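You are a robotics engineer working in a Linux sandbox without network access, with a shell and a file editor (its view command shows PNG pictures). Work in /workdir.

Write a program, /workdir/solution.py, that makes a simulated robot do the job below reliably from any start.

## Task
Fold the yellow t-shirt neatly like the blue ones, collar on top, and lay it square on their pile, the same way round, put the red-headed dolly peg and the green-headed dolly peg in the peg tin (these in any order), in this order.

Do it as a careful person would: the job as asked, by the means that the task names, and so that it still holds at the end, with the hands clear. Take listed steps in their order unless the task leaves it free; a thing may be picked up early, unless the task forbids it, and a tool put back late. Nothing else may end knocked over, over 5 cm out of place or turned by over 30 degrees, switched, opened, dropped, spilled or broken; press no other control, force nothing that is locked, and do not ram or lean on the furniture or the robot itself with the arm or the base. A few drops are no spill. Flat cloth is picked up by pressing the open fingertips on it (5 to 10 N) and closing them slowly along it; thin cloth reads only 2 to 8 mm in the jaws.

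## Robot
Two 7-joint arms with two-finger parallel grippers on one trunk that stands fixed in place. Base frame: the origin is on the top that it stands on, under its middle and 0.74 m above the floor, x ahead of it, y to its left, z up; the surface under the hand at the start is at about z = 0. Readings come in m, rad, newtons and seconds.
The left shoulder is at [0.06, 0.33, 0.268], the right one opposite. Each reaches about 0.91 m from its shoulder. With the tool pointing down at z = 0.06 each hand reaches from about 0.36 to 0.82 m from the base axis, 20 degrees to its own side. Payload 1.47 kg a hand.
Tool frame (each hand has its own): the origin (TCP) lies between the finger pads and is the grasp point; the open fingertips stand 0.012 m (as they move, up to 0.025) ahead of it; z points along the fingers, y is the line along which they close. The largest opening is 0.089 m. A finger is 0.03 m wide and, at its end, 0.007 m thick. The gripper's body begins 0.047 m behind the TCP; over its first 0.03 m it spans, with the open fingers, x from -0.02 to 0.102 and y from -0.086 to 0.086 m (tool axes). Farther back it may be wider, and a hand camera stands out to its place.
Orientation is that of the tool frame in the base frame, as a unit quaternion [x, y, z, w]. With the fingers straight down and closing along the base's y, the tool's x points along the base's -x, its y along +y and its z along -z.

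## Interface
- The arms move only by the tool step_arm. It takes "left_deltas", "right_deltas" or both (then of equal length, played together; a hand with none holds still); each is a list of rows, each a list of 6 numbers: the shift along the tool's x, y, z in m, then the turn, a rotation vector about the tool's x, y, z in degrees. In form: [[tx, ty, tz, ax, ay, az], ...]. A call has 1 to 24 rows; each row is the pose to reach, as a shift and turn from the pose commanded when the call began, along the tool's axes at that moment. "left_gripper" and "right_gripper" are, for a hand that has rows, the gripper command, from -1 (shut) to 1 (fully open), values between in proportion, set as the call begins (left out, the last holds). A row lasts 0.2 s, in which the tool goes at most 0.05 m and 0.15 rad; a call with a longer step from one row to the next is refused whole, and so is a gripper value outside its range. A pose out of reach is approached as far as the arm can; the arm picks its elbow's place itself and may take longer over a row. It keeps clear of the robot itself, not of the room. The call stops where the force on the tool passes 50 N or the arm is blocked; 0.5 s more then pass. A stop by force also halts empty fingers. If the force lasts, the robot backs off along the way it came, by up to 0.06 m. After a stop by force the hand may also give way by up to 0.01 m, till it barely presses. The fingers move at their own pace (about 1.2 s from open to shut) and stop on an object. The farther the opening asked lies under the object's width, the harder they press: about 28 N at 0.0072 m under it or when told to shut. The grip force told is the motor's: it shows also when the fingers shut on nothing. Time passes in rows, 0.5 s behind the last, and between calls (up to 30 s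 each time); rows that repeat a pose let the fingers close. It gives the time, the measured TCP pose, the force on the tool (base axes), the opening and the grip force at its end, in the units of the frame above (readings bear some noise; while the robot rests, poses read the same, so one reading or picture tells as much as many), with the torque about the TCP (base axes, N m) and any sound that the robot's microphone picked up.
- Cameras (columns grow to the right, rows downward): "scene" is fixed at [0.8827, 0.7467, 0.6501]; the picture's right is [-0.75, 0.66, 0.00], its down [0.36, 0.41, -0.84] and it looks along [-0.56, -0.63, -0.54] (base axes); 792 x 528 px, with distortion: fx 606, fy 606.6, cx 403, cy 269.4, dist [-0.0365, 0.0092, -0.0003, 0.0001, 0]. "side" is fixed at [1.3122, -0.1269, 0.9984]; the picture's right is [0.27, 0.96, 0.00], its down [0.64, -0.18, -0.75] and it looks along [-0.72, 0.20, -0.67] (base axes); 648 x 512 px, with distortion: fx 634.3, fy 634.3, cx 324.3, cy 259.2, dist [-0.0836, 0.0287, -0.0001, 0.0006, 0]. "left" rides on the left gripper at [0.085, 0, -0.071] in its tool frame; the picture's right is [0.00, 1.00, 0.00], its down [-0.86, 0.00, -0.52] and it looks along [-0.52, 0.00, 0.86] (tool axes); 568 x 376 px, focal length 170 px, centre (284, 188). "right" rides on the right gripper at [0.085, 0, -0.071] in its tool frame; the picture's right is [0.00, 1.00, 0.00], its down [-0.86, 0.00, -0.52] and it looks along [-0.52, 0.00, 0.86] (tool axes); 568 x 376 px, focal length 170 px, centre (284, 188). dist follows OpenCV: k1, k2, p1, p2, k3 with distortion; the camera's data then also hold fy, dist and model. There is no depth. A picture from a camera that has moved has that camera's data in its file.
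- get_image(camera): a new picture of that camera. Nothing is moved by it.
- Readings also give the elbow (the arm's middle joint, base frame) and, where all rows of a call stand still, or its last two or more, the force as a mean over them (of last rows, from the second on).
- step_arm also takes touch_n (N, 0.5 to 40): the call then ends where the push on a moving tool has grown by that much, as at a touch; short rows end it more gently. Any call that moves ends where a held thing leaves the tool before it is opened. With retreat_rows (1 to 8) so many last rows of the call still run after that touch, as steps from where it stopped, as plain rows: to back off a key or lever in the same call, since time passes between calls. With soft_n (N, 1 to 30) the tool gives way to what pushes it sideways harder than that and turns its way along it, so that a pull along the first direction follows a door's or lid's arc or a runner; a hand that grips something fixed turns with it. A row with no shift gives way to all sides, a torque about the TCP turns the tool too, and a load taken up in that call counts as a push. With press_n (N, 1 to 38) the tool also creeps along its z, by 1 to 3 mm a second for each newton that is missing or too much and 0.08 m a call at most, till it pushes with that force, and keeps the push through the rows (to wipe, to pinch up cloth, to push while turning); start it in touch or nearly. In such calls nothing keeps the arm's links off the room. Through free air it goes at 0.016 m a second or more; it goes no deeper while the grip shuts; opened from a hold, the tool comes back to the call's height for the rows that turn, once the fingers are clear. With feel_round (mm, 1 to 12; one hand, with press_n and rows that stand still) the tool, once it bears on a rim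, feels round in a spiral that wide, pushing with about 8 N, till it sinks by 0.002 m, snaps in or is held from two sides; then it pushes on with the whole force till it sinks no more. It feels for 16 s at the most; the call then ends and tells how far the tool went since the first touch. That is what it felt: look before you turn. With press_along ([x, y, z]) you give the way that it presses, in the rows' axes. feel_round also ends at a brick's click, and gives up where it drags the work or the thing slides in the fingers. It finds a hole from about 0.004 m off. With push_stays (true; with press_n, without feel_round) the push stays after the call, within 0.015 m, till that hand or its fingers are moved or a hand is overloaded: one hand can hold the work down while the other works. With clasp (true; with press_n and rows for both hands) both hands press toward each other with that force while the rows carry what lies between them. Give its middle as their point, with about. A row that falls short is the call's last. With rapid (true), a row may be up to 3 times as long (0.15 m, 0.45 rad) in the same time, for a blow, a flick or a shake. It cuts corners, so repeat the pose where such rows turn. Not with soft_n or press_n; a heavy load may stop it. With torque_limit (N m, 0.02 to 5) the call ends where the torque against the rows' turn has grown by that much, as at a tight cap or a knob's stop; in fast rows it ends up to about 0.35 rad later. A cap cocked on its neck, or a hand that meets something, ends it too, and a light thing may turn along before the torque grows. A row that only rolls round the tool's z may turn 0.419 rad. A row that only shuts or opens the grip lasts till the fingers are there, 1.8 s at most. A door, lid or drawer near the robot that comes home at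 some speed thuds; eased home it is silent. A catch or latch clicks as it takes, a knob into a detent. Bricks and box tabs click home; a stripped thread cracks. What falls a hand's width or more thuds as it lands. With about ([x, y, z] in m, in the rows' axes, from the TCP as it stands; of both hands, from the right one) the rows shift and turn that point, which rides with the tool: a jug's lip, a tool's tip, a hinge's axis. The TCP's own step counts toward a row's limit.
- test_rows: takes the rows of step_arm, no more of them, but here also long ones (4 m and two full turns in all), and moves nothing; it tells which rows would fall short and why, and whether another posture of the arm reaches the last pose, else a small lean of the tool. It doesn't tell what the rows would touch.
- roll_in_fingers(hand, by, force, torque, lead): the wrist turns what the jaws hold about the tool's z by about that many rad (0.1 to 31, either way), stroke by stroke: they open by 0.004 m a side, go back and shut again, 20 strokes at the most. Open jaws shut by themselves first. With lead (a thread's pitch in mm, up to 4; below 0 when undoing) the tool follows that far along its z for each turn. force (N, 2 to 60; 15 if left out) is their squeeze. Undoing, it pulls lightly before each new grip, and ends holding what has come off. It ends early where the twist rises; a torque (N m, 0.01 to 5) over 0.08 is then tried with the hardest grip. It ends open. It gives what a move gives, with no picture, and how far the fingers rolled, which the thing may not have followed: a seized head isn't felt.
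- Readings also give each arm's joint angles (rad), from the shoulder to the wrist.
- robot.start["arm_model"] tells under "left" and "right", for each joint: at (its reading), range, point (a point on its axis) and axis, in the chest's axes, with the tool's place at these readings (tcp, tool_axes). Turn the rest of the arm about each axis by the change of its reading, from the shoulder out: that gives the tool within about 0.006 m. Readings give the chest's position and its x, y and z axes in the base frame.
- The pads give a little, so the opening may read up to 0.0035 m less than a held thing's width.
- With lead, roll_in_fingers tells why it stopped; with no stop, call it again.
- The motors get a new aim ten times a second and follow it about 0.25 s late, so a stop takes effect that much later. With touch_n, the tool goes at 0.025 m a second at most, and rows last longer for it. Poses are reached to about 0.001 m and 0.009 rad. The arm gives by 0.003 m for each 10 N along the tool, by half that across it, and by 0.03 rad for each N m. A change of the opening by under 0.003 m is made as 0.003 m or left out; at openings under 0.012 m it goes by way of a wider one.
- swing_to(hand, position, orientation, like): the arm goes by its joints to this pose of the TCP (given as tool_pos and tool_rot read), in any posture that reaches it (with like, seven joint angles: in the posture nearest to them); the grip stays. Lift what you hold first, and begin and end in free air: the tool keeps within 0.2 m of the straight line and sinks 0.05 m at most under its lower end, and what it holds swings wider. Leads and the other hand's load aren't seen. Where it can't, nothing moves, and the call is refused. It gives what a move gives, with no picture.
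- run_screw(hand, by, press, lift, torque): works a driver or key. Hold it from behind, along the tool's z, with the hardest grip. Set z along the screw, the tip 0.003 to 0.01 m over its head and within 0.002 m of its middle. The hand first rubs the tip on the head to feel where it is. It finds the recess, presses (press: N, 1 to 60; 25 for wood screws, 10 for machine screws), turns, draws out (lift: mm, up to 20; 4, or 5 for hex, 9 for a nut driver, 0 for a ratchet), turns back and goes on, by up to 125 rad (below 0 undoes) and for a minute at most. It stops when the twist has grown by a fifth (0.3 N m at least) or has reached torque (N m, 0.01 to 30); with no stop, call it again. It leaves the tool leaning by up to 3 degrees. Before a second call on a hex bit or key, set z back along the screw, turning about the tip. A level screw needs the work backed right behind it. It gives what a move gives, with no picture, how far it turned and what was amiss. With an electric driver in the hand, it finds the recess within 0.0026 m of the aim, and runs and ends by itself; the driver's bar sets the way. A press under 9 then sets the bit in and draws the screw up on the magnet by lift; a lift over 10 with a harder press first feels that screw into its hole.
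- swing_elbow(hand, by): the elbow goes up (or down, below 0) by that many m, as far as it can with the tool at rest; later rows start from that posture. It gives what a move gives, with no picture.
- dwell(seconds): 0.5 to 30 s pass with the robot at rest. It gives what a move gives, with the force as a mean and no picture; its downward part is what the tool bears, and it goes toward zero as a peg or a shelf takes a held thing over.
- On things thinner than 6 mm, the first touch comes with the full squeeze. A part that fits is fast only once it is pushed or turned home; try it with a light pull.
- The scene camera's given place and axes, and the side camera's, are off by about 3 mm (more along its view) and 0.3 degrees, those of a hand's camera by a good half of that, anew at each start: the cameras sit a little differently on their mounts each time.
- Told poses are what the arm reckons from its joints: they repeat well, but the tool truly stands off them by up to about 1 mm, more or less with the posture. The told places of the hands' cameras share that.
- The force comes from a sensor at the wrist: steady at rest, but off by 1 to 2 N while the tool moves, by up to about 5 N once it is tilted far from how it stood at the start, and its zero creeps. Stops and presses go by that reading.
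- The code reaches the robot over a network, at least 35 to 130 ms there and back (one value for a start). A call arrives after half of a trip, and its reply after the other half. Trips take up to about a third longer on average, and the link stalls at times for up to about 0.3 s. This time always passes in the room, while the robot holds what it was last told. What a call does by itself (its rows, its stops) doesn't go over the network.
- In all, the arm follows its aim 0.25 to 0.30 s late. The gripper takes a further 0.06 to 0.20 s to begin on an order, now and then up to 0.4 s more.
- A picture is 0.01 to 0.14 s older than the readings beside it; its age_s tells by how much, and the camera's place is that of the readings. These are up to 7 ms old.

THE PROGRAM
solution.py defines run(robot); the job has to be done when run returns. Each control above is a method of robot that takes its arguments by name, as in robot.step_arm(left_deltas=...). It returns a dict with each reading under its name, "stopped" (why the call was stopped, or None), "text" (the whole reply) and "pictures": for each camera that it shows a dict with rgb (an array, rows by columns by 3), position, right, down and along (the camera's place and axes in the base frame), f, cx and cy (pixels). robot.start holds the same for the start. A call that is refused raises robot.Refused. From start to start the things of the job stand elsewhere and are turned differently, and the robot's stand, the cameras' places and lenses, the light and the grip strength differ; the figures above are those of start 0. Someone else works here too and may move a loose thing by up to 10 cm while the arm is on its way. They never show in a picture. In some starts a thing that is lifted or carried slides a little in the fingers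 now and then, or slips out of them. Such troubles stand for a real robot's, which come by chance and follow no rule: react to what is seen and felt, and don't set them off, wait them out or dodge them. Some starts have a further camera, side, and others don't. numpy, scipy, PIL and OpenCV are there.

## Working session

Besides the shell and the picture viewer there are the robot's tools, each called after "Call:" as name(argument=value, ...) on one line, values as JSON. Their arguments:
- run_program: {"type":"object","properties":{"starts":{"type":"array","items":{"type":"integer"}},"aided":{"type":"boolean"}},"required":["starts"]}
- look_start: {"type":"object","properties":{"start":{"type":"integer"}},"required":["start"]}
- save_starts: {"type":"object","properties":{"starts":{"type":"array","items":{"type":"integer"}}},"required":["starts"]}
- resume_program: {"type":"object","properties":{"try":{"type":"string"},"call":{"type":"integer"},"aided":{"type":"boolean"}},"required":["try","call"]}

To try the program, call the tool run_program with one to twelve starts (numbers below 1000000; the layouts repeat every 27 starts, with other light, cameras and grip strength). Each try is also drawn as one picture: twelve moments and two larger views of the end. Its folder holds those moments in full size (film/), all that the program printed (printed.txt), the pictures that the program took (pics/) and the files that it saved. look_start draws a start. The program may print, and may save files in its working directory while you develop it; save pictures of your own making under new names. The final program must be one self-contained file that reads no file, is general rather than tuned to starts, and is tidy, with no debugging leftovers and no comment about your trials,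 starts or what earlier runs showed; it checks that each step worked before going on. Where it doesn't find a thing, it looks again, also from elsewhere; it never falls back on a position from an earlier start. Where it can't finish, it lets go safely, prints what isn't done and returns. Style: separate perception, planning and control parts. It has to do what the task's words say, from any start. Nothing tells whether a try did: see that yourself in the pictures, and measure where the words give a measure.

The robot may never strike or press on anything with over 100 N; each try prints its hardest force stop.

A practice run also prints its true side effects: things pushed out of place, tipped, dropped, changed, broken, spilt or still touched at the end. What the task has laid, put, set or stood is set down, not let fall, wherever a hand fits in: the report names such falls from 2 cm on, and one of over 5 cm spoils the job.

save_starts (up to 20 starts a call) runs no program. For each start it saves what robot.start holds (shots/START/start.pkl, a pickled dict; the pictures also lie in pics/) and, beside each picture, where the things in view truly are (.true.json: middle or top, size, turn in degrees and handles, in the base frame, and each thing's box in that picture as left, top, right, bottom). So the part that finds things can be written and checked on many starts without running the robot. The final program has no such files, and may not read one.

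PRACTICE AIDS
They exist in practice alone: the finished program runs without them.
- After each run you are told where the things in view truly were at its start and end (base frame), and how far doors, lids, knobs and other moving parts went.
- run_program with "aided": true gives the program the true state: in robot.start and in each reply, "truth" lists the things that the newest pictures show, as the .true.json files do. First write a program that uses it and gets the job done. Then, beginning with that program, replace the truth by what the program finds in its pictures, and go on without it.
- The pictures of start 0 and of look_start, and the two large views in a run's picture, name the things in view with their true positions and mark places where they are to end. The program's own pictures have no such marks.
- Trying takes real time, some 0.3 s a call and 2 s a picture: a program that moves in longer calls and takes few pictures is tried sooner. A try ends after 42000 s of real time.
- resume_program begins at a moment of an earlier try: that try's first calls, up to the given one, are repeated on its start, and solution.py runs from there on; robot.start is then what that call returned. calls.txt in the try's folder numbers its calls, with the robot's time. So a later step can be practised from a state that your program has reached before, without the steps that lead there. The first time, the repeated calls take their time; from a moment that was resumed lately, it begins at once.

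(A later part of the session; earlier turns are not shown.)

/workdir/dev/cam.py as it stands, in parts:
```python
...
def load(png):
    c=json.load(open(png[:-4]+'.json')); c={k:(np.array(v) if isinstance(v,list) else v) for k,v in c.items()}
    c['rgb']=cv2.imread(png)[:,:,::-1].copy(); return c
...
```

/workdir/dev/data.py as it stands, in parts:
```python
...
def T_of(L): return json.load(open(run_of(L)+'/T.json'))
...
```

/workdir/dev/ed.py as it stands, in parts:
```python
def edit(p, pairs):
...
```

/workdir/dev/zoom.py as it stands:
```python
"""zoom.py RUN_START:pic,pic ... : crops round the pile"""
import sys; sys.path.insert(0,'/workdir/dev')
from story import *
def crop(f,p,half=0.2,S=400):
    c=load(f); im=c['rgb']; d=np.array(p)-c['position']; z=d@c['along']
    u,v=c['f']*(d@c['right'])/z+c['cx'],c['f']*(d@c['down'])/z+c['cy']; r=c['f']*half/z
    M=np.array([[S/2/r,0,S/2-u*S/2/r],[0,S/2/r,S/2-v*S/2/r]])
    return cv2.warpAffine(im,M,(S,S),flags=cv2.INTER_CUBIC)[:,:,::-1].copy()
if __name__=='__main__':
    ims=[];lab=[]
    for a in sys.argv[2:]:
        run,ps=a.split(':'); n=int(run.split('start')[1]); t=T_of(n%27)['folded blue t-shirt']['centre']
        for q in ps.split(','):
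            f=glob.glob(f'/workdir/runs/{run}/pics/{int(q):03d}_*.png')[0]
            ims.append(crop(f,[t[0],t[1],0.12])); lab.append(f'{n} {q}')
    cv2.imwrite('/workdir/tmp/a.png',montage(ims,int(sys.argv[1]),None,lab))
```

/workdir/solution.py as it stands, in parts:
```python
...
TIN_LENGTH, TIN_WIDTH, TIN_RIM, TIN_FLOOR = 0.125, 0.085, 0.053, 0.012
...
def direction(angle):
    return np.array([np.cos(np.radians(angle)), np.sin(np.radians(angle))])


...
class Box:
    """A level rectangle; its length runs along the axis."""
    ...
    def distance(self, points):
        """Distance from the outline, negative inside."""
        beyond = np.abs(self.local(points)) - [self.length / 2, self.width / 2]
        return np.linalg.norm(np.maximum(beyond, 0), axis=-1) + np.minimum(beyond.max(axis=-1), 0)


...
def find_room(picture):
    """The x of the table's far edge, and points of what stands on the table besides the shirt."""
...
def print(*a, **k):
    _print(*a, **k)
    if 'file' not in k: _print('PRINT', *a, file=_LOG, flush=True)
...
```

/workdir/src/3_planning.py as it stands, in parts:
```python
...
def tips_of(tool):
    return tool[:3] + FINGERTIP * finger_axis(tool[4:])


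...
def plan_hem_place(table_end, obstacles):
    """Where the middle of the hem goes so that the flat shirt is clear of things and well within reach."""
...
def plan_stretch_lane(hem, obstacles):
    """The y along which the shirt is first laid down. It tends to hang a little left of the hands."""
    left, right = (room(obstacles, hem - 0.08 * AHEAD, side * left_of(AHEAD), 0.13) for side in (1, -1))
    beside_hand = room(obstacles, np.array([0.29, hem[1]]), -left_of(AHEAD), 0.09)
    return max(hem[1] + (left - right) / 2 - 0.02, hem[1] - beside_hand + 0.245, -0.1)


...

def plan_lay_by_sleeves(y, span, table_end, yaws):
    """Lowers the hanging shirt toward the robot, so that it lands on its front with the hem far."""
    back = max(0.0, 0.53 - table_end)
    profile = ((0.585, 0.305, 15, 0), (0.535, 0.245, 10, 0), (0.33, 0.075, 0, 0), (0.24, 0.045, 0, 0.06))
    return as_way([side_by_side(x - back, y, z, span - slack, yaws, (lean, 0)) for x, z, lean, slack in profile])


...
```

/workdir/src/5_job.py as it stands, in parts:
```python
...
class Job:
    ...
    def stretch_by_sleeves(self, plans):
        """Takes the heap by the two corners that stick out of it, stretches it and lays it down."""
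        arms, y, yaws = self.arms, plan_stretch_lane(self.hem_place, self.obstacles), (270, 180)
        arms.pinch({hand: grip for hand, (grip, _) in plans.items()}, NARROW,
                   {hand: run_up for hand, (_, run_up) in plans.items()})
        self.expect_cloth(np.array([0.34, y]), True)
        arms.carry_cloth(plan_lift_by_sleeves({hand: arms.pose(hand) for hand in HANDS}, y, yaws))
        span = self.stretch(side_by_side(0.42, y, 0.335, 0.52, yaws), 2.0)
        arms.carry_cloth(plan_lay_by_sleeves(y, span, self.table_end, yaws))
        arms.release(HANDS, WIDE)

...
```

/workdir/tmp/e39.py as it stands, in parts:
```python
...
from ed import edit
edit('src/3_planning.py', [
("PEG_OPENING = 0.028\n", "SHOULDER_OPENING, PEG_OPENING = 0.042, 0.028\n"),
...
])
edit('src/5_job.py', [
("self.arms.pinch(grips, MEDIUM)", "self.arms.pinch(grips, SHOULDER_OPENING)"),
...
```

View /workdir/tmp/a.png

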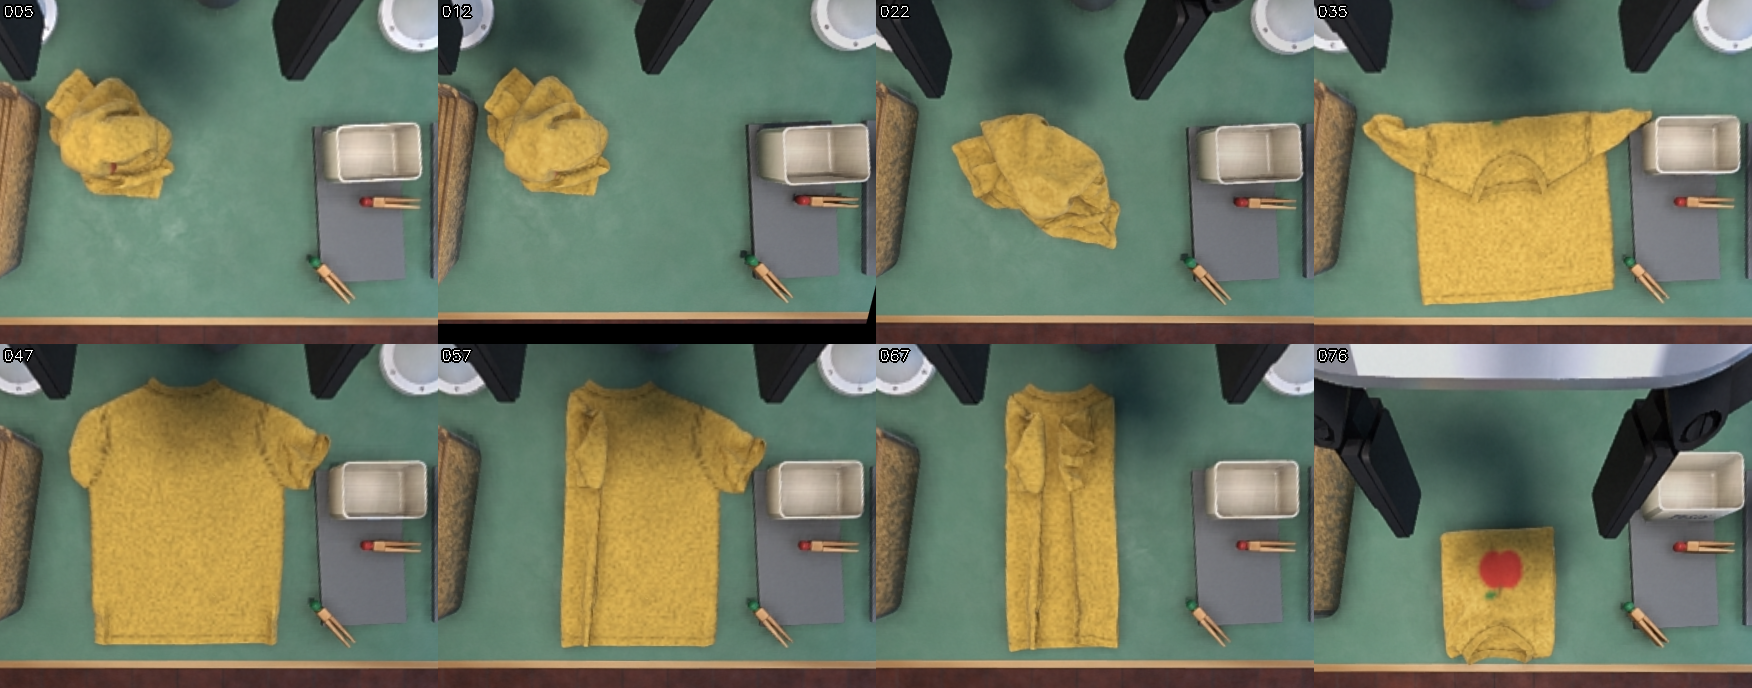

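```bash
cd /workdir && cat > tmp/e40.py <<'EOF'
import sys; sys.path.insert(0,'dev')
from ed import edit
edit('src/3_planning.py', [
("def plan_lay_by_sleeves(y, span, table_end, yaws):", "def plan_lay_by_sleeves(y, span, table_end, tin, yaws):"),
("""    profile = ((0.585, 0.305, 15, 0), (0.535, 0.245, 10, 0), (0.33, 0.075, 0, 0), (0.24, 0.045, 0, 0.06))
""","""    low = TIN_RIM + 0.008 if tin.distance(np.array([0.26 - back, y + span / 2 - 0.025])) < 0.035 else 0.045
    profile = ((0.585, 0.305, 15, 0), (0.535, 0.245, 10, 0), (0.33, 0.075, 0, 0), (0.24, low, 0, 0.06))
"""),
])
edit('src/5_job.py', [("plan_lay_by_sleeves(y, span, self.table_end, yaws)", "plan_lay_by_sleeves(y, span, self.table_end, self.tin, yaws)")])
EOF
python3 tmp/e40.py; grep -h "stretch_by_sleeves/release" runs/02[12]*/log.txt | cut -c1-140 | head -24; python3 dev/build.py; diff sol_035.py solution.py; cp solution.py sol_040.py; python3 - <<'EOF'
import sys; sys.path.insert(0,'/workdir/dev')
from lib import *
for R in ('033','035'):
  for r in sorted(glob.glob(f'/workdir/runs/{R}_*')):
    te,ob=find_room(load(sorted(glob.glob(r+'/pics/*right.png'))[1])); h=plan_hem_place(te,ob); y=plan_stretch_lane(h,ob); t=T_of(int(r[-3:])%27)['peg tin']
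    tin=Box(np.array(t['centre'][:2]),direction(t['yaw']),.125,.085); w=plan_lay_by_sleeves(y,.45,te,tin,(270,180))
    print(r[-3:],round(te,3),h,round(y,3),tips_of(w['left'][-1]).round(3),tin.distance(tips_of(w['left'][-1])[:2]).round(3))
EOF
```

```text
[812s t=32.7 c19] stretch_by_sleeves/release l:[0.24  0.18  0.167] F[-0.3 -0.2 -0.3] w44.9 q[ 0.1 -1.   0.6] r:[ 0.241 -0.219  0.16 ] F[0.3 
[1423s t=75.4 c38] stretch_by_sleeves/release l:[0.241 0.1   0.159] F[ 0.2  0.2 -0.2] w44.3 q[-1.7  0.6  2.6] r:[ 0.245 -0.298  0.159] F[-0.
[918s t=37.0 c19] stretch_by_sleeves/release l:[0.241 0.154 0.16 ] F[0.5 0.1 0.1] w45.2 q[-0.  -1.   0.8] r:[ 0.243 -0.244  0.159] F[ 0.3 -0
[1006s t=44.2 c28] stretch_by_sleeves/release l:[0.241 0.094 0.16 ] F[ 0.   0.2 -0.1] w44.9 q[-0.2 -1.   1. ] r:[ 0.244 -0.291  0.159] F[-0.
[973s t=36.8 c19] stretch_by_sleeves/release l:[0.239 0.103 0.161] F[ 0.   0.1 -0.2] w45.1 q[-0.2 -1.   1. ] r:[ 0.244 -0.298  0.16 ] F[ 0.3
[940s t=35.4 c19] stretch_by_sleeves/release l:[0.241 0.118 0.161] F[ 0.4 -0.3  0. ] w44.4 q[-0.2 -1.1  1. ] r:[ 0.242 -0.261  0.16 ] F[ 0.1
[1462s t=55.5 c28] stretch_by_sleeves/release l:[0.241 0.219 0.16 ] F[-0.2 -0.1 -0.1] w44.3 q[ 0.1 -1.   0.5] r:[ 0.241 -0.176  0.16 ] F[0.3
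[949s t=35.9 c19] stretch_by_sleeves/release l:[0.242 0.096 0.16 ] F[ 0.1 -0.2 -0.3] w44.8 q[-0.2 -1.   1. ] r:[ 0.242 -0.297  0.16 ] F[ 0. 
[915s t=36.5 c19] stretch_by_sleeves/release l:[0.241 0.09  0.159] F[-0.1  0.4  0.2] w45.2 q[-0.2 -1.   1. ] r:[ 0.243 -0.289  0.16 ] F[-0.5
[982s t=37.4 c19] stretch_by_sleeves/release l:[0.243 0.237 0.159] F[-0.6  0.  -0.1] w45.1 q[-0.  -1.   0.5] r:[ 0.241 -0.144  0.159] F[-0.2
[1611s t=63.2 c37] stretch_by_sleeves/release l:[0.241 0.154 0.167] F[0.  0.2 0. ] w45.5 q[-0.  -1.   0.7] r:[ 0.241 -0.249  0.16 ] F[-0.1 -
[1081s t=58.8 c29] stretch_by_sleeves/release l:[0.239 0.102 0.16 ] F[-0.3 -0.1  0.1] w44.9 q[-1.7  0.6  2.6] r:[ 0.242 -0.302  0.159] F[ 0.
[1648s t=38.1 c21] stretch_by_sleeves/release l:[0.24  0.172 0.16 ] F[ 0.2  0.  -0.2] w44.7 q[ 0.1 -0.9  0.6] r:[ 0.241 -0.222  0.16 ] F[ 0.
[1571s t=35.2 c21] stretch_by_sleeves/release l:[0.24  0.089 0.16 ] F[0.1 0.2 0.1] w45.6 q[ 0.1 -0.7  0.8] r:[ 0.243 -0.286  0.16 ] F[ 0.1 -
[2384s t=75.4 c42] stretch_by_sleeves/release l:[0.238 0.094 0.16 ] F[-0.2  0.1 -0.2] w44.3 q[-0.3 -1.2  1.1] r:[ 0.244 -0.292  0.159] F[-0.
[1932s t=38.2 c21] stretch_by_sleeves/release l:[0.24  0.094 0.16 ] F[-0.1  0.3 -0.1] w44.8 q[-0.2 -1.   1. ] r:[ 0.244 -0.294  0.16 ] F[-0.
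[1960s t=40.5 c21] stretch_by_sleeves/release l:[0.241 0.201 0.16 ] F[0.2 0.1 0. ] w44.8 q[ 0.1 -1.   0.5] r:[ 0.24  -0.196  0.16 ] F[ 0.1 -
[2241s t=53.5 c32] stretch_by_sleeves/release l:[0.24  0.215 0.16 ] F[-0.1 -0.4  0.1] w44.7 q[ 0.1 -1.   0.5] r:[ 0.239 -0.166  0.161] F[0.5
[1795s t=37.9 c21] stretch_by_sleeves/release l:[0.241 0.089 0.159] F[ 0.1 -0.2 -0.2] w44.3 q[-0.1 -0.9  1. ] r:[ 0.242 -0.289  0.16 ] F[ 0.
[1838s t=36.5 c21] stretch_by_sleeves/release l:[0.241 0.096 0.16 ] F[0.  0.2 0.2] w44.7 q[-0.1 -0.9  1. ] r:[ 0.243 -0.296  0.159] F[-0.5  
[1885s t=39.4 c21] stretch_by_sleeves/release l:[0.241 0.237 0.16 ] F[-0.3 -0.1 -0.1] w44.9 q[-0.  -1.   0.5] r:[ 0.241 -0.145  0.16 ] F[-0.
[1915s t=38.6 c21] stretch_by_sleeves/release l:[0.24  0.096 0.161] F[ 0.  -0.2 -0.3] w44.8 q[-0.2 -1.   1. ] r:[ 0.244 -0.296  0.16 ] F[ 0.
[1895s t=39.6 c21] stretch_by_sleeves/release l:[0.24  0.093 0.16 ] F[ 0.3  0.3 -0.1] w45.1 q[ 0.2 -0.7  0.7] r:[ 0.243 -0.295  0.16 ] F[0.6
[1752s t=36.3 c21] stretch_by_sleeves/release l:[0.24  0.143 0.16 ] F[0.  0.3 0.1] w45.0 q[ 0.1 -0.9  0.7] r:[ 0.241 -0.248  0.161] F[-0.4  
436c436
< PEG_OPENING = 0.028
---
> SHOULDER_OPENING, PEG_OPENING = 0.042, 0.028
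586c586
< def plan_lay_by_sleeves(y, span, table_end, yaws):
---
> def plan_lay_by_sleeves(y, span, table_end, tin, yaws):
589c589,590
<     profile = ((0.585, 0.305, 15, 0), (0.535, 0.245, 10, 0), (0.33, 0.075, 0, 0), (0.24, 0.045, 0, 0.06))
---
>     low = TIN_RIM + 0.008 if tin.distance(np.array([0.26 - back, y + span / 2 - 0.025])) < 0.035 else 0.045
>     profile = ((0.585, 0.305, 15, 0), (0.535, 0.245, 10, 0), (0.33, 0.075, 0, 0), (0.24, low, 0, 0.06))
645,646c646,647
<     depth = np.mean([extent(cloth.points, lane, -body.axis) for lane in lanes.values()]) - MEDIUM / 2 + 0.003
<     tail = body.length / 2 - depth + MEDIUM / 2
---
>     depth = np.mean([extent(cloth.points, lane, -body.axis) for lane in lanes.values()]) - SHOULDER_OPENING / 2 + 0.003
>     tail = body.length / 2 - depth + SHOULDER_OPENING / 2
721c722
<         """The middle of the pile, or as near to it as the right arm can set the fold down."""
---
>         """The middle of the pile, less what the packet slides on, or as near to it as the right arm can set the fold down."""
724c725
<         return Box(pile.at(min(0.0, (reached - wanted) @ pile.axis + 0.019)), pile.axis, 0, 0)
---
>         return Box(pile.at(min(-0.004, (reached - wanted) @ pile.axis + 0.019)), pile.axis, 0, 0)
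1136c1137
<         arms.carry_cloth(plan_lay_by_sleeves(y, span, self.table_end, yaws))
---
>         arms.carry_cloth(plan_lay_by_sleeves(y, span, self.table_end, self.tin, yaws))
1186c1187
<         self.arms.pinch(grips, MEDIUM)
---
>         self.arms.pinch(grips, SHOULDER_OPENING)
1189c1190
<         self.arms.release(HANDS, NARROW, dict.fromkeys(HANDS, 0.045 * body.axis))
---
>         self.arms.release(HANDS, NARROW, dict.fromkeys(HANDS, 0.054 * body.axis))
135 0.71 [0.545 0.02 ] -0.026 [0.24  0.169 0.045] 0.176
136 0.71 [ 0.545 -0.08 ] -0.1 [0.24  0.095 0.045] 0.168
137 0.574 [ 0.53 -0.02] -0.017 [0.24  0.178 0.061] 0.017
138 0.71 [ 0.545 -0.05 ] -0.1 [0.24  0.095 0.045] 0.166
139 0.712 [ 0.53 -0.06] -0.1 [0.24  0.095 0.045] 0.166
140 0.58 [ 0.53 -0.04] -0.045 [0.24  0.15  0.045] 0.044
141 0.578 [ 0.53 -0.03] -0.043 [0.24  0.152 0.045] 0.042
142 0.712 [ 0.545 -0.06 ] -0.1 [0.24  0.095 0.045] 0.166
143 0.714 [ 0.545 -0.07 ] -0.1 [0.24  0.095 0.045] 0.165
144 0.574 [ 0.53 -0.05] -0.071 [0.24  0.124 0.045] 0.069
145 0.626 [0.545 0.01 ] 0.003 [0.24  0.198 0.045] 0.074
146 0.576 [0.53 0.04] 0.025 [0.24  0.22  0.045] 0.056
147 0.71 [ 0.545 -0.05 ] -0.1 [0.24  0.095 0.045] 0.166
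148 0.712 [ 0.545 -0.06 ] -0.1 [0.24  0.095 0.045] 0.166
149 0.712 [ 0.545 -0.06 ] -0.1 [0.24  0.095 0.045] 0.172
150 0.676 [ 0.545 -0.01 ] -0.094 [0.24  0.101 0.045] 0.143
151 0.572 [0.53 0.04] 0.049 [0.24  0.244 0.061] 0.033
152 0.71 [ 0.545 -0.11 ] -0.1 [0.24  0.095 0.045] 0.168
153 0.576 [ 0.53 -0.05] -0.047 [0.24  0.148 0.061] 0.023
154 0.712 [ 0.545 -0.06 ] -0.1 [0.24  0.095 0.045] 0.166
155 0.676 [ 0.545 -0.01 ] -0.086 [0.24  0.109 0.045] 0.135
156 0.714 [ 0.545 -0.09 ] -0.1 [0.24  0.095 0.045] 0.166
157 0.676 [ 0.545 -0.03 ] -0.077 [0.24  0.118 0.045] 0.136
159 0.528 [ 0.52 -0.02] -0.021 [0.238 0.174 0.061] 0.028
```

Call:
run_program(starts=[158,160,161,162,164,165,167,169,173,178,180,186])

```text
start 158: the program ran to its end; ended at 224 s after 118 calls; force stops 0; side effects: none; picture: runs/040_start158/film.png
truly, at the start (base frame, m): yellow t-shirt middle [0.337, -0.196, 0.032], its own corners (two of the hem, then the upper outer ends) [[0.367, -0.123, 0.001], [0.343, -0.192, 0.001], [0.226, -0.2, 0.001], [0.43, -0.179, 0.001]], the middle of its top edge [0.281, -0.263, 0.005], 20% lying open; red-headed dolly peg middle [0.589, 0.267, 0.016], turned 21.0 degrees; peg tin top [0.442, 0.205, 0.012], turned 90.0 degrees; green-headed dolly peg middle [0.608, 0.18, 0.016], turned -87.0 degrees; peg tin middle [0.442, 0.205, 0.031], turned 90.0 degrees; peg board middle [0.52, 0.205, 0.004], turned 90.0 degrees; folded blue t-shirt middle [0.519, 0.41, 0.039], turned 91.0 degrees
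truly, at the end (base frame, m): yellow t-shirt middle [0.526, 0.412, 0.063], its own corners (two of the hem, then the upper outer ends) [[0.452, 0.351, 0.058], [0.454, 0.448, 0.058], [0.489, 0.447, 0.058], [0.531, 0.362, 0.067]], the middle of its top edge [0.414, 0.421, 0.051], 29% lying open; red-headed dolly peg middle [0.455, 0.202, 0.02], turned -91.0 degrees; peg tin top [0.44, 0.205, 0.012], turned 90.0 degrees; green-headed dolly peg middle [0.426, 0.204, 0.02], turned -90.0 degrees; peg tin middle [0.44, 0.205, 0.031], turned 90.0 degrees; peg board middle [0.52, 0.205, 0.004], turned 90.0 degrees; folded blue t-shirt middle [0.519, 0.41, 0.039], turned 91.0 degrees; folded blue t-shirt middle [0.52, 0.418, 0.018], turned 89.0 degrees; linen board middle [0.52, 0.415, 0.004], turned 90.0 degrees; ironing basket middle [0.526, -0.473, 0.04], turned -169.0 degrees
Done: the yellow shirt lies folded on the pile, and both pegs are in the tin.

start 160: the program ran to its end; ended at 207 s after 102 calls; force stops 0; side effects: none; picture: runs/040_start160/film.png
truly, at the start (base frame, m): yellow t-shirt middle [0.254, -0.184, 0.032], its own corners (two of the hem, then the upper outer ends) [[0.28, -0.109, 0.001], [0.26, -0.179, 0.001], [0.144, -0.193, 0.001], [0.347, -0.162, 0.001]], the middle of its top edge [0.202, -0.254, 0.005], 21% lying open; red-headed dolly peg middle [0.495, 0.224, 0.016], turned 100.0 degrees; peg tin top [0.397, 0.218, 0.012], turned 94.0 degrees; green-headed dolly peg middle [0.598, 0.272, 0.016], turned -143.0 degrees; peg tin middle [0.397, 0.218, 0.031], turned 94.0 degrees; peg board middle [0.475, 0.223, 0.004], turned 94.0 degrees; folded blue t-shirt middle [0.469, 0.46, 0.039], turned 91.0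 degrees
truly, at the end (base frame, m): yellow t-shirt middle [0.476, 0.46, 0.063], its own corners (two of the hem, then the upper outer ends) [[0.406, 0.422, 0.061], [0.416, 0.478, 0.058], [0.478, 0.482, 0.062], [0.444, 0.425, 0.062]], the middle of its top edge [0.362, 0.466, 0.051], 29% lying open; red-headed dolly peg middle [0.411, 0.219, 0.02], turned 93.0 degrees; peg tin top [0.397, 0.218, 0.012], turned 94.0 degrees; green-headed dolly peg middle [0.384, 0.219, 0.02], turned -88.0 degrees; peg tin middle [0.397, 0.218, 0.031], turned 94.0 degrees; peg board middle [0.475, 0.223, 0.004], turned 94.0 degrees; folded blue t-shirt middle [0.469, 0.46, 0.039], turned 91.0 degrees; folded blue t-shirt middle [0.47, 0.468, 0.018], turned 89.0 degrees; ironing basket middle [0.474, -0.436, 0.04], turned -179.0 degrees; linen board middle [0.47, 0.465, 0.004], turned 90.0 degrees
Done: the yellow shirt lies folded on the pile, and both pegs are in the tin.

start 161: the program ran to its end; ended at 213 s after 112 calls; force stops 0; side effects: none; picture: runs/040_start161/film.png
truly, at the start (base frame, m): yellow t-shirt middle [0.303, -0.112, 0.032], its own corners (two of the hem, then the upper outer ends) [[0.28, -0.035, 0.001], [0.304, -0.104, 0.001], [0.217, -0.183, 0.001], [0.365, -0.04, 0.001]], the middle of its top edge [0.3, -0.199, 0.005], 21% lying open; red-headed dolly peg middle [0.439, 0.236, 0.016], turned 47.0 degrees; peg tin top [0.342, 0.255, 0.012], turned 90.0 degrees; green-headed dolly peg middle [0.559, 0.242, 0.015], turned -139.0 degrees; peg tin middle [0.342, 0.255, 0.031], turned 90.0 degrees; peg board middle [0.42, 0.255, 0.004], turned 90.0 degrees; folded blue t-shirt middle [0.413, 0.46, 0.039], turned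 89.0 degrees; folded blue t-shirt middle [0.414, 0.47, 0.018], turned 86.0 degrees; linen board middle [0.414, 0.465, 0.004], turned 87.0 degrees
truly, at the end (base frame, m): yellow t-shirt middle [0.426, 0.463, 0.063], its own corners (two of the hem, then the upper outer ends) [[0.365, 0.45, 0.059], [0.353, 0.502, 0.06], [0.405, 0.492, 0.063], [0.426, 0.461, 0.056]], the middle of its top edge [0.308, 0.463, 0.051], 29% lying open; red-headed dolly peg middle [0.358, 0.252, 0.02], turned 90.0 degrees; peg tin top [0.342, 0.255, 0.012], turned 90.0 degrees; green-headed dolly peg middle [0.329, 0.253, 0.02], turned -90.0 degrees; peg tin middle [0.342, 0.255, 0.031], turned 90.0 degrees; peg board middle [0.42, 0.255, 0.004], turned 90.0 degrees; folded blue t-shirt middle [0.413, 0.46, 0.039], turned 89.0 degrees; folded blue t-shirt middle [0.414, 0.47, 0.018], turned 86.0 degrees; ironing basket middle [0.432, -0.423, 0.04], turned 172.0 degrees; linen board middle [0.414, 0.465, 0.004], turned 87.0 degrees
A try with the green peg failed: stopped in row 3 (left hand): the held thing left the tool; the commanded pose is now the measured one
Done: the yellow shirt lies folded on the pile, and both pegs are in the tin.

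start 162: the program ran to its end; ended at 209 s after 106 calls; force stops 0; side effects: none; picture: runs/040_start162/film.png
truly, at the start (base frame, m): yellow t-shirt middle [0.316, -0.126, 0.032], its own corners (two of the hem, then the upper outer ends) [[0.299, -0.049, 0.001], [0.318, -0.119, 0.001], [0.225, -0.19, 0.001], [0.384, -0.06, 0.001]], the middle of its top edge [0.306, -0.213, 0.005], 21% lying open; red-headed dolly peg middle [0.562, 0.356, 0.016], turned 39.0 degrees; peg tin top [0.442, 0.305, 0.012], turned 90.0 degrees; green-headed dolly peg middle [0.612, 0.286, 0.016], turned 4.0 degrees; peg tin middle [0.442, 0.305, 0.031], turned 90.0 degrees; peg board middle [0.52, 0.305, 0.004], turned 90.0 degrees; folded blue t-shirt middle [0.519, 0.51, 0.039], turned 91.0 degrees; folded blue t-shirt middle [0.52, 0.518, 0.018], turned 89.0 degrees
truly, at the end (base frame, m): yellow t-shirt middle [0.528, 0.511, 0.065], its own corners (two of the hem, then the upper outer ends) [[0.454, 0.492, 0.058], [0.447, 0.546, 0.059], [0.51, 0.559, 0.06], [0.519, 0.486, 0.073]], the middle of its top edge [0.423, 0.517, 0.051], 26% lying open; red-headed dolly peg middle [0.455, 0.304, 0.02], turned 90.0 degrees; peg tin top [0.44, 0.305, 0.012], turned 90.0 degrees; green-headed dolly peg middle [0.426, 0.301, 0.02], turned -90.0 degrees; peg tin middle [0.44, 0.305, 0.031], turned 90.0 degrees; peg board middle [0.52, 0.305, 0.004], turned 90.0 degrees; folded blue t-shirt middle [0.519, 0.51, 0.039], turned 91.0 degrees; ironing basket middle [0.478, -0.379, 0.04], turned -171.0 degrees; folded blue t-shirt middle [0.519, 0.518, 0.018], turned 89.0 degrees; linen board middle [0.52, 0.515, 0.004], turned 90.0 degrees
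Done: the yellow shirt lies folded on the pile, and both pegs are in the tin.

start 164: the program ran to its end; ended at 209 s after 109 calls; force stops 0; side effects: none; picture: runs/040_start164/film.png
truly, at the start (base frame, m): yellow t-shirt middle [0.242, -0.102, 0.032], its own corners (two of the hem, then the upper outer ends) [[0.243, -0.023, 0.001], [0.246, -0.096, 0.001], [0.14, -0.145, 0.001], [0.323, -0.052, 0.001]], the middle of its top edge [0.214, -0.185, 0.005], 21% lying open; red-headed dolly peg middle [0.369, 0.268, 0.016], turned -71.0 degrees; peg tin top [0.292, 0.255, 0.012], turned 90.0 degrees; green-headed dolly peg middle [0.457, 0.231, 0.016], turned 38.0 degrees; folded blue t-shirt middle [0.393, 0.456, 0.039], turned 87.0 degrees; folded blue t-shirt middle [0.395, 0.467, 0.018], turned 85.0 degrees; linen board middle [0.394, 0.461, 0.004], turned 86.0 degrees; peg board middle [0.37, 0.255, 0.004], turned 90.0 degrees; peg tin middle [0.292, 0.255, 0.031], turned 90.0 degrees; ironing basket middle [0.384, -0.399, 0.04], turned 165.0 degrees
truly, at the end (base frame, m): yellow t-shirt middle [0.404, 0.46, 0.062], its own corners (two of the hem, then the upper outer ends) [[0.326, 0.423, 0.059], [0.33, 0.498, 0.059], [0.395, 0.506, 0.059], [0.37, 0.417, 0.058]], the middle of its top edge [0.289, 0.467, 0.051], 29% lying open; red-headed dolly peg middle [0.31, 0.253, 0.02], turned -90.0 degrees; peg tin top [0.294, 0.255, 0.012], turned 90.0 degrees; green-headed dolly peg middle [0.281, 0.253, 0.02], turned 90.0 degrees; peg tin middle [0.294, 0.255, 0.031], turned 90.0 degrees; peg board middle [0.37, 0.255, 0.004], turned 90.0 degrees; folded blue t-shirt middle [0.393, 0.456, 0.039], turned 87.0 degrees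; ironing basket middle [0.384, -0.399, 0.04], turned 165.0 degrees; folded blue t-shirt middle [0.395, 0.467, 0.018], turned 85.0 degrees; linen board middle [0.394, 0.461, 0.004], turned 86.0 degrees
Done: the yellow shirt lies folded on the pile, and both pegs are in the tin.

start 165: the program ran to its end; ended at 245 s after 122 calls; force stops 0; side effects: none; picture: runs/040_start165/film.png
truly, at the start (base frame, m): yellow t-shirt middle [0.316, -0.238, 0.032], its own corners (two of the hem, then the upper outer ends) [[0.298, -0.16, 0.001], [0.318, -0.23, 0.001], [0.226, -0.303, 0.001], [0.383, -0.171, 0.001]], the middle of its top edge [0.307, -0.325, 0.005], 21% lying open; red-headed dolly peg middle [0.571, 0.291, 0.008], turned 6.0 degrees; peg tin top [0.442, 0.205, 0.012], turned 90.0 degrees; green-headed dolly peg middle [0.651, 0.165, 0.016], turned 178.0 degrees; peg tin middle [0.442, 0.205, 0.031], turned 90.0 degrees; peg board middle [0.52, 0.205, 0.004], turned 90.0 degrees; folded blue t-shirt middle [0.519, 0.41, 0.039], turned 91.0 degrees; folded blue t-shirt middle [0.52, 0.419, 0.018], turned 89.0 degrees; linen board middle [0.52, 0.415, 0.004], turned 90.0 degrees
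truly, at the end (base frame, m): yellow t-shirt middle [0.531, 0.415, 0.065], its own corners (two of the hem, then the upper outer ends) [[0.469, 0.404, 0.058], [0.475, 0.453, 0.057], [0.516, 0.456, 0.066], [0.498, 0.383, 0.063]], the middle of its top edge [0.418, 0.409, 0.051], 28% lying open; red-headed dolly peg middle [0.463, 0.202, 0.02], turned -93.0 degrees; peg tin top [0.444, 0.205, 0.012], turned 90.0 degrees; green-headed dolly peg middle [0.431, 0.203, 0.02], turned 90.0 degrees; peg tin middle [0.444, 0.205, 0.031], turned 90.0 degrees; peg board middle [0.52, 0.205, 0.004], turned 90.0 degrees; folded blue t-shirt middle [0.519, 0.41, 0.039], turned 91.0 degrees; folded blue t-shirt middle [0.519, 0.419, 0.018], turned 89.0 degrees; linen board middle [0.52, 0.415, 0.004], turned 90.0 degrees; ironing basket middle [0.561, -0.489, 0.04], turned -177.0 degrees
Done: the yellow shirt lies folded on the pile, and both pegs are in the tin.

start 167: the program ran to its end; ended at 193 s after 102 calls; force stops 0; side effects: none; picture: runs/040_start167/film.png
truly, at the start (base frame, m): yellow t-shirt middle [0.242, -0.19, 0.032], its own corners (two of the hem, then the upper outer ends) [[0.264, -0.113, 0.001], [0.247, -0.185, 0.001], [0.131, -0.203, 0.001], [0.333, -0.164, 0.001]], the middle of its top edge [0.192, -0.261, 0.005], 21% lying open; red-headed dolly peg middle [0.438, 0.195, 0.016], turned -62.0 degrees; peg tin top [0.292, 0.255, 0.012], turned 90.0 degrees; green-headed dolly peg middle [0.409, 0.266, 0.016], turned -175.0 degrees; peg tin middle [0.292, 0.255, 0.031], turned 90.0 degrees; peg board middle [0.37, 0.255, 0.004], turned 90.0 degrees; folded blue t-shirt middle [0.398, 0.452, 0.039], turned 93.0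 degrees; folded blue t-shirt middle [0.398, 0.459, 0.018], turned 90.0 degrees; linen board middle [0.399, 0.457, 0.004], turned 92.0 degrees
truly, at the end (base frame, m): yellow t-shirt middle [0.413, 0.458, 0.063], its own corners (two of the hem, then the upper outer ends) [[0.339, 0.415, 0.059], [0.353, 0.488, 0.058], [0.387, 0.507, 0.058], [0.393, 0.413, 0.06]], the middle of its top edge [0.303, 0.45, 0.051], 27% lying open; red-headed dolly peg middle [0.31, 0.259, 0.02], turned -90.0 degrees; peg tin top [0.294, 0.255, 0.012], turned 90.0 degrees; green-headed dolly peg middle [0.284, 0.26, 0.02], turned 90.0 degrees; peg tin middle [0.294, 0.255, 0.031], turned 90.0 degrees; peg board middle [0.37, 0.255, 0.004], turned 90.0 degrees; folded blue t-shirt middle [0.398, 0.452, 0.039], turned 93.0 degrees; ironing basket middle [0.343, -0.408, 0.04], turned 174.0 degrees; folded blue t-shirt middle [0.398, 0.459, 0.018], turned 90.0 degrees; linen board middle [0.399, 0.457, 0.004], turned 92.0 degrees
Done: the yellow shirt lies folded on the pile, and both pegs are in the tin.

start 169: the program ran to its end; ended at 230 s after 110 calls; force stops 0; side effects: none; picture: runs/040_start169/film.png
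truly, at the start (base frame, m): yellow t-shirt middle [0.433, -0.224, 0.032], its own corners (two of the hem, then the upper outer ends) [[0.401, -0.152, 0.001], [0.433, -0.217, 0.001], [0.357, -0.306, 0.001], [0.485, -0.146, 0.001]], the middle of its top edge [0.441, -0.311, 0.005], 21% lying open; red-headed dolly peg middle [0.536, 0.162, 0.016], turned 115.0 degrees; peg tin top [0.442, 0.205, 0.012], turned 90.0 degrees; green-headed dolly peg middle [0.647, 0.122, 0.014], turned 92.0 degrees; peg tin middle [0.442, 0.205, 0.031], turned 90.0 degrees; peg board middle [0.52, 0.205, 0.004], turned 90.0 degrees; folded blue t-shirt middle [0.567, 0.405, 0.039], turned 94.0 degrees; folded blue t-shirt middle [0.565, 0.411, 0.018], turned 92.0 degrees; linen board middle [0.568, 0.41, 0.004], turned 93.0 degrees
truly, at the end (base frame, m): yellow t-shirt middle [0.573, 0.4, 0.063], its own corners (two of the hem, then the upper outer ends) [[0.512, 0.367, 0.058], [0.504, 0.436, 0.058], [0.555, 0.418, 0.058], [0.556, 0.363, 0.065]], the middle of its top edge [0.461, 0.392, 0.051], 29% lying open; red-headed dolly peg middle [0.46, 0.204, 0.02], turned 90.0 degrees; peg tin top [0.444, 0.205, 0.012], turned 90.0 degrees; green-headed dolly peg middle [0.431, 0.203, 0.02], turned 91.0 degrees; peg tin middle [0.444, 0.205, 0.031], turned 90.0 degrees; peg board middle [0.52, 0.205, 0.004], turned 90.0 degrees; folded blue t-shirt middle [0.567, 0.405, 0.039], turned 94.0 degrees; folded blue t-shirt middle [0.565, 0.411, 0.018], turned 92.0 degrees; linen board middle [0.568, 0.41, 0.004], turned 93.0 degrees; ironing basket middle [0.501, -0.476, 0.04], turned 178.0 degrees
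Done: the yellow shirt lies folded on the pile, and both pegs are in the tin.

start 173: the program ran to its end; ended at 226 s after 115 calls; force stops 0; side effects: none; picture: runs/040_start173/film.png
truly, at the start (base frame, m): yellow t-shirt middle [0.202, -0.002, 0.032], its own corners (two of the hem, then the upper outer ends) [[0.187, 0.077, 0.001], [0.204, 0.006, 0.001], [0.109, -0.063, 0.001], [0.271, 0.063, 0.001]], the middle of its top edge [0.19, -0.088, 0.005], 20% lying open; red-headed dolly peg middle [0.393, 0.326, 0.016], turned 120.0 degrees; peg tin top [0.299, 0.337, 0.012], turned 94.0 degrees; green-headed dolly peg middle [0.502, 0.308, 0.016], turned 135.0 degrees; folded blue t-shirt middle [0.366, 0.56, 0.039], turned 88.0 degrees; folded blue t-shirt middle [0.368, 0.571, 0.018], turned 85.0 degrees; linen board middle [0.368, 0.565, 0.004], turned 86.0 degrees; peg tin middle [0.299, 0.337, 0.031], turned 94.0 degrees; peg board middle [0.377, 0.342, 0.004], turned 94.0 degrees
truly, at the end (base frame, m): yellow t-shirt middle [0.381, 0.566, 0.064], its own corners (two of the hem, then the upper outer ends) [[0.317, 0.531, 0.058], [0.319, 0.612, 0.061], [0.357, 0.608, 0.06], [0.382, 0.52, 0.07]], the middle of its top edge [0.261, 0.567, 0.051], 29% lying open; red-headed dolly peg middle [0.317, 0.341, 0.02], turned 94.0 degrees; peg tin top [0.3, 0.337, 0.012], turned 94.0 degrees; green-headed dolly peg middle [0.291, 0.336, 0.02], turned 94.0 degrees; peg tin middle [0.3, 0.337, 0.031], turned 94.0 degrees; peg board middle [0.377, 0.342, 0.004], turned 94.0 degrees; ironing basket middle [0.322, -0.345, 0.04], turned 173.0 degrees; folded blue t-shirt middle [0.366, 0.56, 0.039], turned 88.0 degrees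; folded blue t-shirt middle [0.368, 0.571, 0.018], turned 85.0 degrees; linen board middle [0.368, 0.565, 0.004], turned 86.0 degrees
Done: the yellow shirt lies folded on the pile, and both pegs are in the tin.

start 178: the program ran to its end; ended at 214 s after 106 calls; force stops 0; side effects: none; picture: runs/040_start178/film.png
truly, at the start (base frame, m): yellow t-shirt middle [0.233, -0.073, 0.032], its own corners (two of the hem, then the upper outer ends) [[0.211, 0.004, 0.001], [0.235, -0.065, 0.001], [0.147, -0.143, 0.001], [0.296, -0.002, 0.001]], the middle of its top edge [0.229, -0.16, 0.005], 20% lying open; red-headed dolly peg middle [0.439, 0.276, 0.016], turned 177.0 degrees; peg tin top [0.304, 0.321, 0.012], turned 99.0 degrees; green-headed dolly peg middle [0.402, 0.363, 0.016], turned -116.0 degrees; peg tin middle [0.304, 0.321, 0.031], turned 99.0 degrees; folded blue t-shirt middle [0.425, 0.555, 0.039], turned 94.0 degrees; peg board middle [0.381, 0.333, 0.004], turned 99.0 degrees; folded blue t-shirt middle [0.423, 0.561, 0.018], turned 92.0 degrees; linen board middle [0.426, 0.56, 0.004], turned 93.0 degrees
truly, at the end (base frame, m): yellow t-shirt middle [0.437, 0.557, 0.064], its own corners (two of the hem, then the upper outer ends) [[0.38, 0.512, 0.059], [0.378, 0.578, 0.056], [0.417, 0.593, 0.065], [0.409, 0.504, 0.058]], the middle of its top edge [0.321, 0.548, 0.051], 28% lying open; red-headed dolly peg middle [0.317, 0.32, 0.02], turned 100.0 degrees; peg tin top [0.303, 0.321, 0.012], turned 99.0 degrees; green-headed dolly peg middle [0.29, 0.315, 0.02], turned -81.0 degrees; peg tin middle [0.303, 0.321, 0.031], turned 99.0 degrees; peg board middle [0.381, 0.333, 0.004], turned 99.0 degrees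; ironing basket middle [0.358, -0.332, 0.04], turned 167.0 degrees; folded blue t-shirt middle [0.425, 0.555, 0.039], turned 94.0 degrees; folded blue t-shirt middle [0.423, 0.561, 0.018], turned 92.0 degrees; linen board middle [0.426, 0.56, 0.004], turned 93.0 degrees
Done: the yellow shirt lies folded on the pile, and both pegs are in the tin.

start 180: the program ran to its end; ended at 210 s after 111 calls; force stops 0; side effects: none; picture: runs/040_start180/film.png
truly, at the start (base frame, m): yellow t-shirt middle [0.27, -0.176, 0.032], its own corners (two of the hem, then the upper outer ends) [[0.263, -0.097, 0.001], [0.274, -0.17, 0.001], [0.173, -0.23, 0.001], [0.345, -0.118, 0.001]], the middle of its top edge [0.251, -0.261, 0.005], 21% lying open; red-headed dolly peg middle [0.372, 0.274, 0.016], turned -92.0 degrees; peg tin top [0.295, 0.23, 0.012], turned 93.0 degrees; green-headed dolly peg middle [0.496, 0.18, 0.016], turned -137.0 degrees; peg tin middle [0.295, 0.23, 0.031], turned 93.0 degrees; folded blue t-shirt middle [0.369, 0.46, 0.039], turned 91.0 degrees; peg board middle [0.373, 0.234, 0.004], turned 93.0 degrees; folded blue t-shirt middle [0.369, 0.469, 0.018], turned 89.0 degrees; linen board middle [0.37, 0.465, 0.004], turned 90.0 degrees
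truly, at the end (base frame, m): yellow t-shirt middle [0.381, 0.463, 0.063], its own corners (two of the hem, then the upper outer ends) [[0.302, 0.415, 0.059], [0.308, 0.474, 0.059], [0.351, 0.496, 0.058], [0.358, 0.409, 0.065]], the middle of its top edge [0.272, 0.477, 0.051], 27% lying open; red-headed dolly peg middle [0.321, 0.231, 0.02], turned -86.0 degrees; peg tin top [0.301, 0.23, 0.012], turned 93.0 degrees; green-headed dolly peg middle [0.293, 0.229, 0.02], turned -86.0 degrees; peg tin middle [0.301, 0.23, 0.031], turned 93.0 degrees; peg board middle [0.373, 0.234, 0.004], turned 93.0 degrees; ironing basket middle [0.333, -0.418, 0.04], turned 172.0 degrees; folded blue t-shirt middle [0.369, 0.46, 0.039], turned 91.0 degrees; folded blue t-shirt middle [0.369, 0.469, 0.018], turned 89.0 degrees; linen board middle [0.37, 0.465, 0.004], turned 90.0 degrees
Done: the yellow shirt lies folded on the pile, and both pegs are in the tin.

start 186: the program ran to its end; ended at 227 s after 112 calls; force stops 0; side effects: none; picture: runs/040_start186/film.png
truly, at the start (base frame, m): yellow t-shirt middle [0.18, -0.033, 0.032], its own corners (two of the hem, then the upper outer ends) [[0.184, 0.047, 0.001], [0.184, -0.027, 0.001], [0.075, -0.071, 0.001], [0.263, 0.013, 0.001]], the middle of its top edge [0.148, -0.114, 0.005], 21% lying open; red-headed dolly peg middle [0.36, 0.306, 0.016], turned 163.0 degrees; peg tin top [0.242, 0.265, 0.012], turned 90.0 degrees; green-headed dolly peg middle [0.457, 0.23, 0.015], turned -161.0 degrees; folded blue t-shirt middle [0.329, 0.502, 0.039], turned 92.0 degrees; folded blue t-shirt middle [0.33, 0.51, 0.018], turned 90.0 degrees; peg board middle [0.32, 0.265, 0.004], turned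 90.0 degrees; linen board middle [0.33, 0.507, 0.004], turned 91.0 degrees; peg tin middle [0.242, 0.265, 0.031], turned 90.0 degrees
truly, at the end (base frame, m): yellow t-shirt middle [0.338, 0.507, 0.064], its own corners (two of the hem, then the upper outer ends) [[0.27, 0.48, 0.058], [0.271, 0.566, 0.062], [0.339, 0.597, 0.08], [0.303, 0.466, 0.062]], the middle of its top edge [0.223, 0.52, 0.051], 28% lying open; red-headed dolly peg middle [0.249, 0.261, 0.02], turned 89.0 degrees; peg tin top [0.238, 0.265, 0.012], turned 90.0 degrees; green-headed dolly peg middle [0.221, 0.258, 0.02], turned 88.0 degrees; peg tin middle [0.238, 0.265, 0.031], turned 90.0 degrees; peg board middle [0.32, 0.265, 0.004], turned 90.0 degrees; ironing basket middle [0.313, -0.388, 0.04], turned 172.0 degrees; folded blue t-shirt middle [0.329, 0.502, 0.039], turned 92.0 degrees; folded blue t-shirt middle [0.33, 0.51, 0.018], turned 90.0 degrees; linen board middle [0.33, 0.507, 0.004], turned 91.0 degrees
Done: the yellow shirt lies folded on the pile, and both pegs are in the tin.
```

```bash
cd /workdir; python3 dev/final.py 040
```

```text
158 x -110..105 y -96..100 packet L211 W191 turn -0
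160 x -110..107 y -95..95 packet L214 W186 turn -2
161 x -110..118 y -94..106 packet L224 W197 turn 2
162 x -98..106 y -95..94 packet L199 W180 turn -1
164 x -106..113 y -88..105 packet L215 W189 turn 1
165 x -102..118 y -94..106 packet L210 W190 turn -6
167 x -95..119 y -86..103 packet L210 W183 turn 3
169 x -107..108 y -105..92 packet L210 W193 turn -0
173 x -104..115 y -89..100 packet L214 W185 turn -2
178 x -104..108 y -100..92 packet L208 W187 turn 3
180 x -92..115 y -91..97 packet L203 W185 turn -0
186 x -106..112 y -104..104 packet L210 W194 turn -6
```

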